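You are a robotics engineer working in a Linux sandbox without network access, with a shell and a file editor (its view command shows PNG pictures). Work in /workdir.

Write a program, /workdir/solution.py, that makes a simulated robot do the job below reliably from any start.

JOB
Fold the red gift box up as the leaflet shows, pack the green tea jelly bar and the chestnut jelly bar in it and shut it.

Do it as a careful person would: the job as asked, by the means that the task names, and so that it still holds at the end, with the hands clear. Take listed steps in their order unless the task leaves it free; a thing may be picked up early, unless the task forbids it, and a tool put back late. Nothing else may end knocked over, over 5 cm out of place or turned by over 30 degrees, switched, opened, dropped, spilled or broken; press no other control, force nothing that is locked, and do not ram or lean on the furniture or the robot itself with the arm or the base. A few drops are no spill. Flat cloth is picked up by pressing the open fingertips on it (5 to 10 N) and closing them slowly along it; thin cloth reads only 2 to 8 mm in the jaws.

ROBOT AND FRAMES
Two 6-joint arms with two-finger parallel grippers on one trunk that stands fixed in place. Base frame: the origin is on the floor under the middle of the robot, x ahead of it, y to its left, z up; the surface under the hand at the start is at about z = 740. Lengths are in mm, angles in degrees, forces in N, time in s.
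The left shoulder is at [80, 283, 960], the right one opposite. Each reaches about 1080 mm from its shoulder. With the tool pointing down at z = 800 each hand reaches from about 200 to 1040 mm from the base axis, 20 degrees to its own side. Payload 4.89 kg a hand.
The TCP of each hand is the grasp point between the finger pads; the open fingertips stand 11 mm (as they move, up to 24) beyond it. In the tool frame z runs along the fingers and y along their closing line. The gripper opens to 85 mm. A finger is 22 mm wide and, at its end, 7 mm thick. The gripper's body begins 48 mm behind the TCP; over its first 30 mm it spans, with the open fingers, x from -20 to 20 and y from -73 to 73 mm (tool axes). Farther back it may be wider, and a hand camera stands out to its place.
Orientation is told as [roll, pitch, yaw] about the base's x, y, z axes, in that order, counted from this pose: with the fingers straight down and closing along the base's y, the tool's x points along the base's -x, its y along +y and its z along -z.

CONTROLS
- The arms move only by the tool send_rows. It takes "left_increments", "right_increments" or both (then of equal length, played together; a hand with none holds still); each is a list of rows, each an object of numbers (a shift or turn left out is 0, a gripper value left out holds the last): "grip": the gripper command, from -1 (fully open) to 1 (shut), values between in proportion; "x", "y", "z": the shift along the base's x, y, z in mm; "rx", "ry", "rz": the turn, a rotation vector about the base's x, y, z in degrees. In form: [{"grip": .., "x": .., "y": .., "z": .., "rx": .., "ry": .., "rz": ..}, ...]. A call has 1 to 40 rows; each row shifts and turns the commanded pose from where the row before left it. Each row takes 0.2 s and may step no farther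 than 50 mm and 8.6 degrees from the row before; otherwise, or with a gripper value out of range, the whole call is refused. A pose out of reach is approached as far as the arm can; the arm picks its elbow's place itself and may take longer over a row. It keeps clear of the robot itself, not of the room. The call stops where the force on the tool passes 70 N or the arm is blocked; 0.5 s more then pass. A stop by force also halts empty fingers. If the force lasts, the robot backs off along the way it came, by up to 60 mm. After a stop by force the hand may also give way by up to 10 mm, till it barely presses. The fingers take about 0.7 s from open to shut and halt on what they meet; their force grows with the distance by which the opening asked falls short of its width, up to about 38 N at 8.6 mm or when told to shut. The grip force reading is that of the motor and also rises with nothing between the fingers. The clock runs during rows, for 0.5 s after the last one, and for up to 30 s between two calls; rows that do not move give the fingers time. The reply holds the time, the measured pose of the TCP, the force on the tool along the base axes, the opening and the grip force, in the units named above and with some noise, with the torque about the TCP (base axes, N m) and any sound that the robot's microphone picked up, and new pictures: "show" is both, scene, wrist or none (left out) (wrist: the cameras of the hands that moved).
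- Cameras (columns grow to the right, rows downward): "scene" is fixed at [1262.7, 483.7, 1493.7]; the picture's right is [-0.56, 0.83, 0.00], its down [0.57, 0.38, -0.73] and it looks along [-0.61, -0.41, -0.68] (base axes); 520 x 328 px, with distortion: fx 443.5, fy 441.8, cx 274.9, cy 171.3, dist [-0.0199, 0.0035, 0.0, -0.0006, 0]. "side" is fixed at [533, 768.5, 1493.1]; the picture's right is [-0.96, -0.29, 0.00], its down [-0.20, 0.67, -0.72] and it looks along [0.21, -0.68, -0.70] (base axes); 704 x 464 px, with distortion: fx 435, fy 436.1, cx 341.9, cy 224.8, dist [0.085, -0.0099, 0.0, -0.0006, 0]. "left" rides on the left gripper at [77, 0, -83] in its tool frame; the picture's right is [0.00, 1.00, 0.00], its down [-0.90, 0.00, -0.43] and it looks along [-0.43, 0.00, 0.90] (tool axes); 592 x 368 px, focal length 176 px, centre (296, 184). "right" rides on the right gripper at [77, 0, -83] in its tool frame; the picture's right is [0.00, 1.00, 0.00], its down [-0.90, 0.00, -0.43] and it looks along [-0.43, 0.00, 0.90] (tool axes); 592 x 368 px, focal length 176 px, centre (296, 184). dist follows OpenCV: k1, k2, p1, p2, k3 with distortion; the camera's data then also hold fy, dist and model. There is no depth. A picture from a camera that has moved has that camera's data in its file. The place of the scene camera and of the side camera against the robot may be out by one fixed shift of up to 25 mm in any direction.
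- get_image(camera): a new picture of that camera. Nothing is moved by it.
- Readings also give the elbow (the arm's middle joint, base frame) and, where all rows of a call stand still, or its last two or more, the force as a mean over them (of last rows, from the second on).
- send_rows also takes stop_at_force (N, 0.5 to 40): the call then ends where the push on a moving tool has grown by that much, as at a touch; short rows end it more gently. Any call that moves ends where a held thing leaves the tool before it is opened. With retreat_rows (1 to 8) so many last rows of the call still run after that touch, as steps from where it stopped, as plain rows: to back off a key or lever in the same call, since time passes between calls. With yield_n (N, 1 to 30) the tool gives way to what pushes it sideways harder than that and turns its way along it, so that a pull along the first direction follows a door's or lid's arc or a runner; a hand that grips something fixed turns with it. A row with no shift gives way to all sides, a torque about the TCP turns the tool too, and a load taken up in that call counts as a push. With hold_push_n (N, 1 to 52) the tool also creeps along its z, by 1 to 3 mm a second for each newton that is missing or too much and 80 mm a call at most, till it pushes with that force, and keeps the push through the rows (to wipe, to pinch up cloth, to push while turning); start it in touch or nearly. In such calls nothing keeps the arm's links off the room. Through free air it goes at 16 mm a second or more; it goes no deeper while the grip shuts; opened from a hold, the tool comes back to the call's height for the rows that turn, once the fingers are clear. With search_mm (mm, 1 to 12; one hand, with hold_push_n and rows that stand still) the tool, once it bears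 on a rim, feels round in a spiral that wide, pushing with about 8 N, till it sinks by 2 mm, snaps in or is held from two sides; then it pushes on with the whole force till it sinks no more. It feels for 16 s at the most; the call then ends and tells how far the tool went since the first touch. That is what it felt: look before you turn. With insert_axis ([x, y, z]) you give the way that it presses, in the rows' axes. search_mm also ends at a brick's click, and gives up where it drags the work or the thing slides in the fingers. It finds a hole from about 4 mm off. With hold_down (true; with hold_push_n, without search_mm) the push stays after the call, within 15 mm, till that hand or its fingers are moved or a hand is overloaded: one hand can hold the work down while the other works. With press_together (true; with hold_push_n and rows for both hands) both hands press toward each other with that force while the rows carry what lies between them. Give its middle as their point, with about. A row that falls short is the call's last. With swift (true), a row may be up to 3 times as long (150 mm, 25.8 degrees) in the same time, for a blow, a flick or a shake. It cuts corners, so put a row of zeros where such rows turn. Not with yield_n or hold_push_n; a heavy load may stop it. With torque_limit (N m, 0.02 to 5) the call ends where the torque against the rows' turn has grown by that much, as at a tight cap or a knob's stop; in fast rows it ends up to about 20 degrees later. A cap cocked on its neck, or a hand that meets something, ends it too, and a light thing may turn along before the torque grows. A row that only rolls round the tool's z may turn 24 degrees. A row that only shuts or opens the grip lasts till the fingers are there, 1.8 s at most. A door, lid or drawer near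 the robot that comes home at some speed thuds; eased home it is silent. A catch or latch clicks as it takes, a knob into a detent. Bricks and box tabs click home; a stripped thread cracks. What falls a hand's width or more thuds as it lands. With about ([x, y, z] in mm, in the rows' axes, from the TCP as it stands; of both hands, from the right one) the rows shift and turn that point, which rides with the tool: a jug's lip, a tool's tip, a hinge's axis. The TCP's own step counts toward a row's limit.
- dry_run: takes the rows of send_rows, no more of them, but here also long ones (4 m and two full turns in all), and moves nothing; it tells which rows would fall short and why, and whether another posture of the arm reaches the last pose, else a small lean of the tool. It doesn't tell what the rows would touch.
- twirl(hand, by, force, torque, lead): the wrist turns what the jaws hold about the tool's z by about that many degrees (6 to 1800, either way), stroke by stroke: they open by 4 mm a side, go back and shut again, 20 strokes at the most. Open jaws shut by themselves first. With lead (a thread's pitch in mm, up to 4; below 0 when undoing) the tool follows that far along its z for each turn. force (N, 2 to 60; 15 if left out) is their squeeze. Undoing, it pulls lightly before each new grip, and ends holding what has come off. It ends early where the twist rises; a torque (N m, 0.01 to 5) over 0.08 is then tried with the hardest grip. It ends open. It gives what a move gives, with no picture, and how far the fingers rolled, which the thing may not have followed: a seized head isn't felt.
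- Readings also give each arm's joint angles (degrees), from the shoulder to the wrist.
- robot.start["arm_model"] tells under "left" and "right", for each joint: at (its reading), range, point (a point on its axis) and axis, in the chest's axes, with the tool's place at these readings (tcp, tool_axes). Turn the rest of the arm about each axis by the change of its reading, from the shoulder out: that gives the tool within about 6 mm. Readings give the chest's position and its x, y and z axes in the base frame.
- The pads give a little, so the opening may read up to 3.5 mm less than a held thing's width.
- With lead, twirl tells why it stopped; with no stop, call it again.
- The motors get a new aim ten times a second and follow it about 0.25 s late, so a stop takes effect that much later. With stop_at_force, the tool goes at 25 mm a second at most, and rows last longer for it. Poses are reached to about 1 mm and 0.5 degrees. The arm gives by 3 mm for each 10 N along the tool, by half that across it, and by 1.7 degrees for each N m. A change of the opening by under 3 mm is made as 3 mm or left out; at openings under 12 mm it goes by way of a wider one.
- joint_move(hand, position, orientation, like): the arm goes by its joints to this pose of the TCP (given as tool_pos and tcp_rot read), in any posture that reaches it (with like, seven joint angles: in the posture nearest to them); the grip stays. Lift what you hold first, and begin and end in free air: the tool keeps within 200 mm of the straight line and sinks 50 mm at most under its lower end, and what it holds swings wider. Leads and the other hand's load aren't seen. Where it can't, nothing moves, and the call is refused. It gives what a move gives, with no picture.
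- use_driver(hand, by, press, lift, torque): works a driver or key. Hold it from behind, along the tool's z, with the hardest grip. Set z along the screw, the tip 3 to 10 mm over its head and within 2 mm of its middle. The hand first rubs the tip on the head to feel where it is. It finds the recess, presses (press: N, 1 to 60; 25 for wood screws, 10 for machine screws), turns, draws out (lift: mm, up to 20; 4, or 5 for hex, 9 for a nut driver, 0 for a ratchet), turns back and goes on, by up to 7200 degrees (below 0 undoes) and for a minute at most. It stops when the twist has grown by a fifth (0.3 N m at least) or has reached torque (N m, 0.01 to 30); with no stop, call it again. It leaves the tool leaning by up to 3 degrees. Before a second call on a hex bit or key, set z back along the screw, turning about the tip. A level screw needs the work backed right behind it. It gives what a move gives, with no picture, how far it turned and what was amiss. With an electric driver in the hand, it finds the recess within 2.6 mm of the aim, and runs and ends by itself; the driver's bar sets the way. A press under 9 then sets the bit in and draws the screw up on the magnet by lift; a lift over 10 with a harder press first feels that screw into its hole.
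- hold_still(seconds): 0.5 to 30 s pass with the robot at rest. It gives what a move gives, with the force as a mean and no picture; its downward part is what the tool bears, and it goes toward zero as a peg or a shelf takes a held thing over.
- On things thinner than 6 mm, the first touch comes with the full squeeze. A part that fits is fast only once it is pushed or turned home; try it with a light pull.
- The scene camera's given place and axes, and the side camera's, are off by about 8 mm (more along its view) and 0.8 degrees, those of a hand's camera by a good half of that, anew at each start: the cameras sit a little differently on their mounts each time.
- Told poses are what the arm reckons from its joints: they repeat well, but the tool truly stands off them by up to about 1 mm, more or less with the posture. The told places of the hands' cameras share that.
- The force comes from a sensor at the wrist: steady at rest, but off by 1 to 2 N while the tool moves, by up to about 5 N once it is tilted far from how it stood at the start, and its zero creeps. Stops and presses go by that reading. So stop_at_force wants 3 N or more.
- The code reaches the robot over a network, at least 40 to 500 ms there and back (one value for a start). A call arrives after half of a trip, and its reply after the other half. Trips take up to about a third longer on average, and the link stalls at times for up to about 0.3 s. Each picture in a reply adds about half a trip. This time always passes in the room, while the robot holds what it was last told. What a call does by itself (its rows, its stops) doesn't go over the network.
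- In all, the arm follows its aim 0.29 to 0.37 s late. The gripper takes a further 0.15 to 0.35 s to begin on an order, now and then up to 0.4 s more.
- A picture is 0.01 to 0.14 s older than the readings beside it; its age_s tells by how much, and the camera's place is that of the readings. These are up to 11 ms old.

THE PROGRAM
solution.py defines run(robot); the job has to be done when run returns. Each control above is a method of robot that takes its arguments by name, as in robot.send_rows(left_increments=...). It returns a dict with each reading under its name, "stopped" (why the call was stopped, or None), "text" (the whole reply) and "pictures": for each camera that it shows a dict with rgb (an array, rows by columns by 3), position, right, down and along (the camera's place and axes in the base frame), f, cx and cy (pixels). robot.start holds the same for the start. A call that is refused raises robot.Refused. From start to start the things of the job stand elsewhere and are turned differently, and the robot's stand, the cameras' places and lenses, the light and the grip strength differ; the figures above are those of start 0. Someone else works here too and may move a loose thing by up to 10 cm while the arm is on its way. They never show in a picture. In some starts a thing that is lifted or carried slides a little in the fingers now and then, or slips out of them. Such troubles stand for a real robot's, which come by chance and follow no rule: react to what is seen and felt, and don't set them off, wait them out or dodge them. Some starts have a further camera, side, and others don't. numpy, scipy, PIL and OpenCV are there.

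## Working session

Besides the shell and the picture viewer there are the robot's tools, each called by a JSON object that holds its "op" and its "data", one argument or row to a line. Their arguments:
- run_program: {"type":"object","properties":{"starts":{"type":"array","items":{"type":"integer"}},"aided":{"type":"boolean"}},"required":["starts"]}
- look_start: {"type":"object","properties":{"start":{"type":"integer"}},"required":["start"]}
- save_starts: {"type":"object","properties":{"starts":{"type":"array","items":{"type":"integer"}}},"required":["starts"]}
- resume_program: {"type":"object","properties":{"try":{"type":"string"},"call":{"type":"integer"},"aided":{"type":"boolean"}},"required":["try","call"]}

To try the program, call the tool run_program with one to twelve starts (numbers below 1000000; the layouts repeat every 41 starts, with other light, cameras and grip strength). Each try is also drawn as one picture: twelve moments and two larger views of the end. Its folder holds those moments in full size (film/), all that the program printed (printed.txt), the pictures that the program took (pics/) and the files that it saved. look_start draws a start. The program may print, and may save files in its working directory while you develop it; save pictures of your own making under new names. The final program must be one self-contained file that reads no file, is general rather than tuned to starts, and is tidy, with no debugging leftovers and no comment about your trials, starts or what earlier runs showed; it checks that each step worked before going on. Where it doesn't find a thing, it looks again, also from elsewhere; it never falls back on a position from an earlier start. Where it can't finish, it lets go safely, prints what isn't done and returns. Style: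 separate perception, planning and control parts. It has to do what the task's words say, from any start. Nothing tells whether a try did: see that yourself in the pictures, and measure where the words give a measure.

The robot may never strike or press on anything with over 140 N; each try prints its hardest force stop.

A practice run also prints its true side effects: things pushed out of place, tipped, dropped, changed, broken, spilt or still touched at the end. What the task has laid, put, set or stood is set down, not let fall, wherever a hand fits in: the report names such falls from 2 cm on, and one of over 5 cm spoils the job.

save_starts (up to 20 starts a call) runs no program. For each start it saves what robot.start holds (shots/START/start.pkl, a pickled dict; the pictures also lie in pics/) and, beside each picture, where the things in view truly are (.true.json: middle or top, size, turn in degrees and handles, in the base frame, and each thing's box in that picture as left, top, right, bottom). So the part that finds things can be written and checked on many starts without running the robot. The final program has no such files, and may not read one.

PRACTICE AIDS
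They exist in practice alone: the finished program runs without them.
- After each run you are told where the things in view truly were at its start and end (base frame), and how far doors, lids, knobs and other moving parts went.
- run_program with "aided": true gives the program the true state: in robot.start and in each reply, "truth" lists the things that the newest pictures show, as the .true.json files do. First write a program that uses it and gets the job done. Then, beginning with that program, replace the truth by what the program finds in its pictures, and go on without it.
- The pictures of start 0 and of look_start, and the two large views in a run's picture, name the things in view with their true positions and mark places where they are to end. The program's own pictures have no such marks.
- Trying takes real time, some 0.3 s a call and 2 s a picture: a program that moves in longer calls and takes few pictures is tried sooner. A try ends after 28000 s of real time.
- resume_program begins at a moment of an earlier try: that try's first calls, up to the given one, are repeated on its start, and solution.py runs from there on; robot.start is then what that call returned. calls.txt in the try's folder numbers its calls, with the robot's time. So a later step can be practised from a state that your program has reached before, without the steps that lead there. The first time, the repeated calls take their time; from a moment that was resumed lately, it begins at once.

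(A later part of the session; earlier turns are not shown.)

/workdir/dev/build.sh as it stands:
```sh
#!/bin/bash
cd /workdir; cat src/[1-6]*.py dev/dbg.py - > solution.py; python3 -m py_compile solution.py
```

```bash
cd /workdir; cat dev/dbg.py dev/mk.sh dev/t_reach.py dev/arm.py; for s in 24 13; do echo ---- $s; tail -22 runs/048_start$s/log.txt | cut -c1-260; done
```

```text
# ---- development only
import pickle,zlib,base64,time
np.set_printoptions(suppress=True,precision=1,linewidth=200)
SH={'left front ear':'LF','right front ear':'RF','left back ear':'LB','right back ear':'RB','left side':'LS','right side':'RS','front wall':'FW','wall top':'WT','inner wall':'IW','back wall':'BW','lid':'LID','flap':'FL','left wing':'LW','right wing':'RW'}
TRUTH={}
LOG=open('log.txt','w')
def take(r):
    t=r.get('truth') or []
    if isinstance(t,dict): t=t.get('things',[])
    for x in t: TRUTH[x['name'].replace('red gift box ','').replace('lid wing','wing').replace('lid flap','flap')]=x
class Spy:
    def __init__(s,robot,n=0): s.r=robot; s.start=robot.start; s.Refused=robot.Refused; s.n=n; s.t=0; take(robot.start)
    def __getattr__(s,name):
        f=getattr(s.r,name)
        def call(**kw):
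            r=f(**kw); s.n+=1; take(r); s.t=r.get('clock',s.t)
            if name=='send_rows':
                line=f"{s.n} t={r['clock']}"
                for h in ('left','right'):
                    if h+'_increments' in kw: line+=f" {h[0]}[{len(kw[h+'_increments'])}] {r[h+'_tool_pos']} F{r[h+'_wrist_force']} g{r[h+'_finger_gap']}/{r[h+'_grip_force']}"
                    else: line+=f" ({h[0]} F{r[h+'_wrist_force']})"
                extra=[l for l in r['text'].split('\n') if not l.startswith(('left_','right_','clock','chest','truth')) and 'joints allow' not in l and l.strip()]
                LOG.write(line+' '+' | '.join(extra)[:260].replace('the force on the tool changed by as much as was asked; the commanded pose now lies on the row\'s line, as far along as the tool got','F')+'\n'); LOG.flush()
                if s.watch: s.show()
            else:
                LOG.write(f"{s.n} {name} {kw if len(str(kw))<80 else ''}\n")
                if name=='get_image': s.pic[kw['camera']]=(s.n,r['pictures'][kw['camera']])
            return r
        return call
    pic={}; watch=None
    def show(s):
        TRUTH.clear()
        for c in s.watch: r=s.r.get_image(camera=c); s.n+=1; take(r)
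        b=TRUTH.get('red gift box')
        LOG.write('     T '+' '.join(f"{v}={TRUTH[k]['now']:.0f}" for k,v in SH.items() if k in TRUTH and abs(TRUTH[k]['now'])>1.5)+(f" {b['centre']} {b['yaw']}" if b else '')+f" gaps {r.get('left_finger_gap')} {r.get('right_finger_gap')}\n")
def dev_run(robot,state=None,first=0,last=99,call=0,test=None):
    spy=Spy(robot,call); job=Job(spy)
    if state:
        d=pickle.loads(zlib.decompress(base64.b64decode(state)))
        job.eyes.height,job.eyes.mounts,job.folds=d['height'],d['mounts'],d['folds']
        job.box=Frame(*d['box']); job.bars={k:Frame(*v) for k,v in d['bars'].items()}
        job.table=Table(d['corner'],d['free']); job.places=Places(job.table,job.eyes.height)
    box0,bar0=job.eyes.box,job.eyes.bar
    def box(views,frame,folds,unsure=()):
        before=dict(folds); r=box0(views,frame,folds,unsure); b=TRUTH.get('red gift box')
        pickle.dump(dict(pics={v.hand:spy.pic[v.hand][1] for v in views},frame=(frame.origin,frame.yaw),folds=before,unsure=list(unsure),height=job.eyes.height,mounts=job.eyes.mounts,truth=dict(TRUTH)),open(f'look{spy.n:03d}.pkl','wb'))
        line=f"  look{spy.n} "+('none' if r is None else f"{r.origin[:2]} {r.yaw:.1f} a={job.eyes.agreement:.2f}")
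        if r and b: line+=f" err{r.origin[:2]-b['centre'][:2]} {wrap(r.yaw-b['yaw']):.1f}"
        line+=' '+' '.join(f"{SH[k]}={folds.get(k,0):.0f}"+(f"/{TRUTH[k]['now']:.0f}" if k in TRUTH else '') for k in unsure)
        LOG.write(line+'\n'); return r
    def bar(views,colour,*a):
        r=bar0(views,colour,*a); b=TRUTH.get({c:n for n,c in BARS.values()}[colour])
        LOG.write(f"  bar{spy.n} {colour} "+('none' if r is None else f"{r.origin[:2]} {r.yaw:.1f} a={job.eyes.agreement:.2f}")+(f" err{r.origin[:2]-b['centre'][:2]} {wrap(r.yaw-b['yaw'],180):.1f}" if r and b else '')+'\n'); return r
    job.eyes.box,job.eyes.bar=box,bar
    job.spy=spy
    if test and not test(job): LOG.close(); return
    for i,(what,step) in enumerate(job.steps()):
        if not first<=i<=last: continue
        LOG.write(f"== {i} {what} after call {spy.n} t={spy.t}\n")
        if i:
            d=dict(height=job.eyes.height,mounts=job.eyes.mounts,folds=job.folds,box=(job.box.origin,job.box.yaw),bars={k:(v.origin,v.yaw) for k,v in job.bars.items()},corner=job.table.corner,free=job.table.clearance>0)
            open(f'state{i}.txt','w').write(f"{spy.n} "+base64.b64encode(zlib.compress(pickle.dumps(d))).decode())
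        try: step()
        except Failed as e:
            print('FAILED',i,what,e,'call',spy.n); LOG.write(f'FAILED {e}\n'); break
        if i==0: LOG.write(f"  height {job.eyes.height:.1f} near {job.table.near} places {job.places.tray.origin} {job.places.lid.origin} {job.places.shut.origin} {job.eyes.mounts}\n")
    LOG.close()
#!/bin/bash
# mk.sh [last]  |  mk.sh RUN first [last]
cd /workdir
if [ $# -ge 2 ]; then read n st < runs/$1/state$2.txt; echo "resume $1 at call $n"
printf 'def run(robot):\n    dev_run(robot,"%s",%s,%s,%s)\n' "$st" $2 ${3:-99} $n | dev/build.sh
else printf 'def run(robot):\n    dev_run(robot,last=%s)\n' ${1:-99} | dev/build.sh; fi
import sys,pickle,glob; sys.path.insert(0,'dev')
exec(''.join(open(f).read() for f in sorted(glob.glob('src/[1-4]*.py'))))
from arm import *
st=pickle.load(open('shots/31/start.pkl','rb')); M=st['arm_model']
np.set_printoptions(suppress=True,precision=0,linewidth=200)
print(M['right']['range'],M['left']['range'])
def chk(name,hand,path):
    m=M[hand]; q=np.array(st[hand+'_joint angles'],float); Q=[];E=0
    for p,A,*_ in path:
        q=ik(m,p,A,q); Q.append(q); E=max(E,np.linalg.norm(fk(m,q)[0]-p))
    Q=np.array(Q); print(f'{name:14s}{hand[0]} err {E:.0f}',Q.min(0)[[0,1,3,4,5,6]],Q.max(0)[[0,1,3,4,5,6]])
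for x in (383,473,590):
    b=Frame((x,0,740),-90); print('box',x)
    chk('wing','right',[wing_pose(b,0,0,110)]+[wing_pose(b,w,0) for w in range(0,91,10)]+[wing_pose(b,45,0,70)])
    chk('flap','right',[b.pose((110,280,140),tool_axes(BACK),TIP)]+Panel(b,(20,283.5),BACK,44.8).fold(120))
    chk('lid','right',sum(lid_paths(b,30,0),[])+[lid_pose(b,90,91)]); chk('stop','left',[stop_pose(b,25,150),stop_pose(b),stop_pose(b,60,165)])
    chk('tuck','left',[tuck_pose(b,58,50,off=70),tuck_pose(b,70,116)])
for x in (463,590,698):
    b=Frame((x,0,740),-90); print('tray',x)
    chk('front','right',front_path(b))
    chk('cfront','right',creased_front_path(b,50))
    chk('ridge','left',[ridge_pose(b,125,-100),ridge_pose(b,50)])
    for s in HAND:
        for e in (1,-1): chk(f'ear{e}',HAND[s],ear_path(b,s,e,86))
import numpy as np, pickle
from scipy.spatial.transform import Rotation as R
from scipy.optimize import least_squares
def fk(m,q,chest=(0,0,960)):
    p=np.array(m['tcp'],float); A=np.array(m['tool_axes'],float).T
    for i in range(6,-1,-1):
        ax=np.array(m['axis'][i]); 
        if not ax.any(): continue
        r=R.from_rotvec(ax/np.linalg.norm(ax)*np.radians(q[i]-m['at'][i])).as_matrix(); c=np.array(m['point'][i])
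        p=c+r@(p-c); A=r@A
    return p+chest,A
def ik(m,p,A,q0):
    def f(q):
        pp,AA=fk(m,q); return np.r_[pp-p,200*R.from_matrix(AA@A.T).as_rotvec(),q[2]]
    return least_squares(f,np.array(q0,float)).x
---- 24
62 get_image {'camera': 'left'}
63 get_image {'camera': 'right'}
  look63 [792.3  97. ] 174.1 a=0.99 err[1.3 0. ] 0.1 
  bar63 green [812.  413.9] -31.9 a=0.90 err[2.  1.9] 0.1
  bar63 yellow [ 832.6 -328.3] -89.8 a=0.97 err[ 1.6 -1.3] 0.2
64 t=138.6 l[18] [876.5, 161.1, 970.4] F[0.3, 0.0, -0.5] g0.0/20.8 r[18] [702.3, 36.2, 964.3] F[-0.1, 0.5, 0.3] g0.0/18.4 left hand out of reach, approached as far as the arm can: row 16 (row 16: joint 3 at its end (1 is at the shoulder); short by 9.0 mm and 5
65 t=141.4 l[7] [876.3, 161.2, 970.5] F[0.1, 0.2, 0.1] g11.9/0.1 r[7] [702.1, 36.3, 964.3] F[0.0, 0.5, 0.3] g11.9/0.0 
66 t=145.7 l[17] [777.5, 219.6, 1129.9] F[0.7, 0.2, -0.4] g85.0/0.0 r[17] [777.6, -220.2, 1129.8] F[-0.1, 0.3, 0.4] g85.3/0.0 
67 get_image {'camera': 'left'}
68 get_image {'camera': 'right'}
  look68 [792.2  97.3] 174.1 a=0.99 err[1.2 0.3] 0.1 
  bar68 green [811.8 414.1] -31.9 a=0.87 err[1.8 2.1] 0.1
  bar68 yellow [ 832.4 -328.1] -90.0 a=0.94 err[ 1.4 -1.1] -0.0
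69 t=151.9 l[18] [877.7, 160.7, 968.1] F[0.0, 0.3, -0.5] g0.0/19.4 r[18] [702.3, 36.5, 964.5] F[0.2, 0.3, 0.4] g0.0/21.0 left hand out of reach, approached as far as the arm can: row 16 (row 16: joint 3 at its end (1 is at the shoulder); short by 5.0 mm and 3.
70 t=154.8 l[7] [877.4, 160.8, 968.1] F[0.4, -0.1, -0.2] g11.9/0.0 r[7] [702.2, 37.3, 964.6] F[0.0, 0.3, 0.6] g11.9/0.1 
71 t=159.4 l[18] [778.3, 219.8, 1129.5] F[0.1, 0.1, -0.7] g85.0/0.0 r[18] [777.8, -221.0, 1129.6] F[0.1, 0.3, 0.2] g85.3/0.0 
72 get_image {'camera': 'left'}
73 get_image {'camera': 'right'}
  look73 [792.4  97.2] 174.1 a=0.99 err[1.4 0.2] 0.1 
  bar73 green [812.1 414.1] -31.9 a=0.91 err[2.1 2.1] 0.1
  bar73 yellow [ 832.8 -328.4] -90.0 a=0.99 err[ 1.8 -1.4] 0.0
FAILED it did not work in several tries
---- 13
46 get_image {'camera': 'left'}
47 get_image {'camera': 'right'}
  look47 [804.6 -89.6] -5.7 a=1.00 err[-0.4 -0.6] 0.3 
  bar47 green [849.7 365.6] -86.9 a=0.97 err[2.7 0.6] 0.1
  bar47 yellow [ 743.4 -346.2] -109.2 a=0.99 err[ 0.4 -1.2] -0.2
48 t=99.2 l[17] [722.0, -19.6, 965.8] F[1.2, 0.4, -0.8] g0.0/33.4 r[17] [881.0, -161.7, 971.2] F[0.3, -0.3, -0.5] g0.0/32.7 right hand out of reach, approached as far as the arm can: row 15 (row 15: joint 3 at its end (1 is at the shoulder); short by 10.0 mm a
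49 t=101.8 l[7] [721.8, -19.4, 966.0] F[1.3, 0.6, 0.2] g12.2/0.0 r[7] [880.1, -161.9, 971.8] F[0.4, -0.4, 0.0] g12.2/0.0 
50 t=105.9 l[17] [725.8, 220.0, 1130.5] F[0.6, 0.5, 0.5] g85.1/0.1 r[17] [725.6, -220.1, 1130.6] F[0.2, -0.1, -0.2] g85.1/0.2 
51 get_image {'camera': 'left'}
52 get_image {'camera': 'right'}
  look52 [804.4 -89.6] -5.7 a=1.00 err[-0.6 -0.6] 0.3 
  bar52 green [849.4 365.5] -86.8 a=0.97 err[2.4 0.5] 0.2
  bar52 yellow [ 743.1 -346.3] -109.3 a=0.98 err[ 0.1 -1.3] -0.3
53 t=110.9 l[17] [721.2, -20.0, 966.1] F[1.0, 0.5, -0.2] g0.0/32.5 r[17] [880.2, -161.4, 972.2] F[0.6, -0.2, 0.4] g0.0/33.4 right hand out of reach, approached as far as the arm can: row 15 (row 15: joint 3 at its end (1 is at the shoulder); short by 11.0 mm a
54 t=113.5 l[7] [721.1, -20.0, 966.1] F[0.7, 0.5, -0.2] g12.2/0.1 r[7] [880.0, -161.3, 972.4] F[0.2, -0.3, 0.1] g12.2/0.1 
55 t=117.6 l[17] [725.6, 219.9, 1130.1] F[0.5, 0.0, 0.4] g85.1/0.0 r[17] [725.1, -219.9, 1131.1] F[0.4, 0.3, 0.0] g85.1/0.0 
56 get_image {'camera': 'left'}
57 get_image {'camera': 'right'}
  look57 [804.6 -89.9] -5.7 a=1.00 err[-0.4 -0.9] 0.3 
  bar57 green [849.8 365.2] -87.2 a=0.97 err[2.8 0.2] -0.2
  bar57 yellow [ 743.4 -346.5] -109.2 a=1.00 err[ 0.4 -1.5] -0.2
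FAILED it did not work in several tries
```

```bash
cd /workdir; awk '/== 11/{f=1} f' runs/048_start1/log.txt | grep -v get_image | cut -c1-250; ls runs/048_start1
```

```text
== 11 pack the green tea jelly bar after call 246 t=466.6
247 t=468.6 l[3] [588.7, 117.9, 975.7] F[0.8, 0.9, -0.8] g0.0/25.1 r[3] [589.0, -126.2, 974.8] F[-0.7, -0.8, 0.1] g0.0/25.2 
  look249 [568.7  -3.8] -92.2 a=0.89 err[-1.3  0.2] -0.2 
250 t=472.3 l[12] [596.0, 312.3, 938.2] F[-0.8, 0.4, -0.5] g85.1/0.0 (r F[-0.7, -1.1, 0.5]) 
251 t=473.9 l[5] [596.5, 312.0, 838.4] F[-0.9, 0.5, -0.8] g72.3/0.1 (r F[-0.5, -1.5, 0.5]) 
  bar252 green [592.9 310.6] -89.8 a=0.80 err[-4.1 -0.4] 0.2
253 t=475.4 l[3] [592.5, 310.4, 793.8] F[-0.1, 1.1, -1.1] g72.3/0.0 (r F[-0.8, -0.9, 0.3]) 
  bar254 green [592.6 310.5] -89.9 a=0.80 err[-4.4 -0.5] 0.1
255 t=476.7 l[2] [592.4, 310.3, 793.9] F[-0.1, 0.9, -1.1] g72.3/0.1 (r F[-0.8, -1.0, 0.3]) 
256 t=478.5 l[6] [592.3, 310.6, 768.1] F[-0.6, 0.9, 0.0] g72.3/0.1 (r F[-0.7, -0.9, 0.4]) 
257 t=481.2 l[6] [592.2, 310.5, 768.4] F[-0.1, 0.6, -0.5] g52.1/18.6 (r F[-0.7, -0.9, 0.4]) 
258 t=485.1 l[16] [572.3, 29.1, 834.0] F[-0.7, 0.5, -1.6] g52.1/18.4 (r F[-0.8, -1.4, 0.3]) 
259 t=488.2 l[12] [572.3, 29.3, 777.9] F[-0.8, 0.0, -1.5] g52.1/18.3 (r F[-0.7, -1.5, 0.1]) 
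260 t=489.9 l[8] [572.1, 29.4, 771.0] F[-0.2, 0.3, -1.7] g52.1/17.8 (r F[-0.7, -1.2, -0.2]) stopped in row 6 (left hand): F
261 t=491.8 l[4] [572.0, 29.4, 770.6] F[-0.2, 0.3, -0.2] g58.4/0.0 (r F[-0.7, -1.3, 0.1]) 
262 t=493.5 l[5] [571.8, 29.2, 881.1] F[-0.3, 0.2, -0.7] g58.4/0.0 (r F[-0.8, -1.1, -0.1]) 
263 t=494.6 l[2] [572.1, 28.2, 957.2] F[0.1, 0.2, -1.5] g85.1/0.3 (r F[-0.6, -1.3, -0.1]) 
264 t=496.1 l[4] [571.8, 28.2, 897.3] F[-0.9, 0.2, -1.0] g85.1/0.0 (r F[-0.7, -1.1, -0.4]) 
  look265 [566.6  -4.8] -92.2 a=0.75 err[-3.4  0.2] -0.2 
  bar265 green [575.1  28.5] -91.9 a=1.30 err[-1.9 -0.5] 0.1
== 12 pack the chestnut jelly bar after call 265 t=496.1
266 t=500.7 l[13] [586.0, 116.3, 976.0] F[1.0, 0.5, -1.6] g0.0/25.5 r[13] [586.6, -127.8, 975.6] F[-0.4, -0.8, 0.1] g0.0/25.0 
  look268 [568.7  -3.9] -92.2 a=0.89 err[-1.3  1.1] -0.2 
269 t=504.0 (l F[0.6, -0.1, -1.3]) r[11] [812.7, -312.1, 937.9] F[0.4, 0.3, 1.0] g85.1/0.0 
270 t=505.7 (l F[0.9, 0.0, -1.3]) r[5] [812.7, -312.0, 838.2] F[0.1, 0.1, 0.6] g71.9/0.1 
  bar271 yellow [ 810.3 -311.2] -88.6 a=0.82 err[-1.7  0.8] 0.4
272 t=507.1 (l F[0.5, 0.1, -1.9]) r[3] [810.0, -310.8, 794.1] F[0.5, 0.0, 0.4] g71.9/0.2 
  bar273 yellow [ 738.3 -295.4] -93.0 a=0.67 err[-1.7 -0.4] 0.0
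274 t=508.2 (l F[0.9, 0.8, -1.8]) r[1] [811.1, -311.3, 838.3] F[0.5, 0.1, -0.4] g71.9/0.0 
275 t=509.7 (l F[1.0, 1.0, -1.4]) r[4] [738.2, -295.8, 838.3] F[-0.2, 0.0, 0.1] g71.9/0.0 
  bar276 yellow [ 739.4 -294.4] -93.0 a=0.84 err[-0.6  0.6] -0.0
277 t=511.1 (l F[1.0, 0.8, -1.1]) r[3] [739.6, -293.7, 793.7] F[-0.3, 0.6, 0.5] g71.9/0.0 
  bar278 yellow [ 738.  -294.7] -92.9 a=0.81 err[-2.   0.3] 0.1
279 t=512.4 (l F[1.2, 0.7, -1.3]) r[2] [738.1, -295.2, 793.7] F[0.1, 0.9, 0.4] g71.9/0.1 
280 t=514.2 (l F[1.1, 0.9, -1.2]) r[6] [738.5, -295.3, 768.3] F[-0.3, 0.1, 0.6] g71.9/0.0 
281 t=516.9 (l F[1.2, 0.8, -1.3]) r[6] [738.5, -295.1, 768.4] F[0.6, 0.1, 0.4] g52.1/18.4 
282 t=521.0 (l F[1.5, 0.2, -1.7]) r[20] [568.1, -73.8, 833.9] F[0.4, 0.5, 0.3] g47.9/0.0 stopped in row 18 (right hand): the held thing left the tool; the commanded pose is now the measured one
283 t=524.0 l[10] [586.2, 116.2, 976.0] F[1.3, 0.1, -1.4] g11.9/0.0 r[10] [567.8, -73.7, 930.1] F[-0.3, 0.6, 0.1] g47.9/0.0 
284 t=525.7 (l F[1.7, 0.0, -1.5]) r[2] [569.8, -36.5, 957.7] F[0.3, -0.1, -0.1] g85.1/0.1 
285 t=527.2 (l F[1.4, 0.8, -1.3]) r[4] [569.8, -36.7, 897.6] F[0.0, 0.0, 0.4] g85.1/0.0 
  look286 [567.3  -5.5] -92.4 a=0.72 err[-2.7 -0.5] -0.4 
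  bar286 yellow none
287 t=531.2 l[14] [573.7, 219.9, 1129.4] F[0.0, -0.5, -0.6] g85.1/0.1 r[14] [573.5, -219.5, 1129.2] F[0.4, 0.0, 0.2] g85.1/0.0 
  bar289 yellow [ 564.9 -129.1] -93.1 a=0.74 err[-1.1  0.9] -0.1
290 t=535.1 l[14] [587.7, 116.0, 974.1] F[0.6, 0.8, -1.0] g0.0/22.1 r[14] [588.2, -128.4, 975.7] F[0.0, -1.1, 0.2] g0.0/24.9 
  look292 [568.5  -3.6] -92.3 a=0.81 err[-1.5  1.4] -0.3 
293 t=538.6 (l F[1.6, 0.7, -1.4]) r[12] [565.1, -129.5, 937.9] F[0.4, 0.1, 0.3] g85.1/0.0 
294 t=540.3 (l F[1.3, 0.9, -1.1]) r[5] [565.5, -130.0, 838.7] F[0.1, 0.0, 0.3] g71.9/0.1 
  bar295 yellow [ 565.5 -129.8] -92.9 a=0.73 err[-0.5  0.2] 0.1
296 t=541.7 (l F[0.9, 1.0, -1.3]) r[3] [565.6, -129.8, 794.1] F[0.5, 0.6, 0.4] g71.9/0.1 
  bar297 yellow [ 564.3 -129.7] -93.1 a=0.69 err[-1.7  0.3] -0.1
298 t=543.0 (l F[1.2, 1.1, -1.7]) r[2] [564.5, -129.4, 794.2] F[0.3, 0.2, 0.5] g71.9/0.1 
299 t=544.9 (l F[1.2, 1.0, -1.6]) r[6] [564.1, -129.2, 767.8] F[-0.3, 0.2, 1.1] g71.9/0.0 
300 t=551.5 (l F[1.1, 0.8, -1.5]) r[6] [564.0, -129.1, 768.1] F[-0.8, 0.5, 1.7] g54.1/15.4 
301 t=553.8 (l F[0.6, 1.0, -1.4]) r[8] [568.4, -35.7, 832.8] F[0.1, 0.1, -2.9] g54.1/15.5 
302 t=556.9 (l F[0.5, 0.8, -1.2]) r[12] [568.8, -36.1, 776.7] F[0.1, 0.0, -2.2] g54.1/14.9 
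303 t=558.9 (l F[0.6, 0.9, -1.1]) r[8] [568.9, -36.3, 768.3] F[0.2, 0.3, 0.5] g54.1/15.2 stopped in row 7 (right hand): F
304 t=560.6 (l F[0.4, 1.1, -1.4]) r[4] [568.9, -36.3, 768.3] F[0.3, 0.4, 1.0] g58.4/0.0 
305 t=562.2 (l F[0.6, 1.0, -1.6]) r[5] [568.6, -36.6, 878.6] F[0.2, 0.6, 0.3] g58.4/0.1 
306 t=563.9 (l F[1.0, 0.6, -1.2]) r[2] [569.0, -36.2, 958.3] F[0.0, 0.3, -0.2] g85.1/0.1 
307 t=565.4 (l F[1.1, 0.2, -1.5]) r[4] [568.9, -35.9, 898.3] F[0.4, -0.1, 0.4] g85.1/0.1 
  look308 none 
  bar308 yellow [570.3 -38. ] -92.5 a=0.86 err[-1.7  0. ] -0.5
== 13 shut the lid after call 308 t=565.4
309 t=569.4 l[14] [588.1, 117.6, 975.6] F[0.9, 0.4, -1.8] g0.0/22.9 r[14] [588.6, -125.6, 975.0] F[-0.3, -1.1, 0.3] g0.0/24.9 
  look311 [573.6  81.4] -92.4 a=0.85 err[-0.4  1.4] -0.4 
312 t=574.4 l[17] [468.2, 25.9, 782.9] F[0.1, 0.8, -0.1] g0.0/22.4 r[17] [720.4, -75.7, 762.2] F[-1.9, -2.5, 0.6] g0.0/24.9 
313 t=575.5 l[2] [483.8, 25.3, 783.9] F[-1.2, 0.5, 0.1] g0.0/22.4 (r F[-1.8, -2.2, 0.5]) 
314 t=582.4 (l F[-41.6, 8.9, -6.6]) r[31] [584.0, -14.2, 875.9] F[46.5, -9.8, 47.4] g0.0/25.1 
315 t=585.0 l[10] [478.6, 92.2, 871.5] F[-2.3, 0.8, -0.5] g0.0/22.9 (r F[3.2, -3.5, 7.5]) 
316 t=587.1 l[7] [509.6, 90.4, 839.9] F[-1.3, 0.4, 0.2] g0.0/21.9 (r F[0.2, -2.1, 3.3]) 
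317 t=589.0 l[6] [498.1, 90.8, 818.9] F[-7.5, 3.4, -3.7] g0.0/22.5 r[6] [560.5, -8.1, 846.1] F[7.4, -4.0, 33.5] g0.0/24.8 
318 t=590.3 l[3] [467.6, 92.1, 907.2] F[0.7, 0.7, -0.4] g0.0/22.4 (r F[-1.9, -3.7, 3.0]) 
319 t=591.7 (l F[0.3, 0.7, -0.2]) r[12] [555.6, -7.1, 832.5] F[-1.5, -2.5, 2.1] g0.0/24.8 stopped in row 4 (right hand): F
320 t=593.6 (l F[-0.1, 1.0, -0.7]) r[6] [556.0, -6.3, 921.8] F[-1.6, -2.6, -0.5] g0.0/25.0 
321 t=597.0 l[14] [593.8, 201.7, 975.8] F[0.4, 0.7, -1.7] g0.0/22.3 r[14] [594.5, -41.4, 975.3] F[-0.6, -1.1, 0.1] g0.0/24.5 
  look323 none BW=89/90 LID=91/90 FL=88/91
  look323 none BW=48/90 LID=34/90 FL=48/91
  look323 none BW=24/90 LID=-1/90 FL=59/91
324 t=602.4 l[14] [574.9, 219.9, 1129.3] F[-0.3, 0.4, -1.2] g85.1/0.1 r[14] [573.9, -220.1, 1128.5] F[0.1, 0.2, 0.5] g85.1/0.1 
  look326 [525.   81.1] -105.8 a=0.68 err[-3.   2.1] 1.2 BW=84/90 LID=88/90 FL=88/91
  look326 none BW=48/90 LID=34/90 FL=48/91
  look326 none BW=24/90 LID=-1/90 FL=59/91
327 t=606.4 l[3] [574.2, 220.0, 1129.2] F[0.2, -0.2, -1.0] g85.1/0.0 r[3] [573.8, -220.1, 1129.5] F[0.1, 0.2, 0.3] g85.1/0.1 
calls.txt
film
film.png
log.txt
look017.pkl
look032.pkl
look035.pkl
look043.pkl
look046.pkl
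look054.pkl
look057.pkl
look065.pkl
look068.pkl
look073.pkl
look086.pkl
look089.pkl
look094.pkl
look104.pkl
look107.pkl
look112.pkl
look121.pkl
look124.pkl
look129.pkl
look138.pkl
look141.pkl
look146.pkl
look168.pkl
look171.pkl
look178.pkl
look188.pkl
look191.pkl
look198.pkl
look208.pkl
look211.pkl
look216.pkl
look228.pkl
look231.pkl
look236.pkl
look246.pkl
look249.pkl
look265.pkl
look268.pkl
look286.pkl
look292.pkl
look308.pkl
look311.pkl
look323.pkl
look326.pkl
pics
printed.txt
solution.py
state1.txt
state10.txt
state11.txt
state12.txt
state13.txt
state2.txt
state3.txt
state4.txt
state5.txt
state6.txt
state7.txt
state8.txt
state9.txt
```

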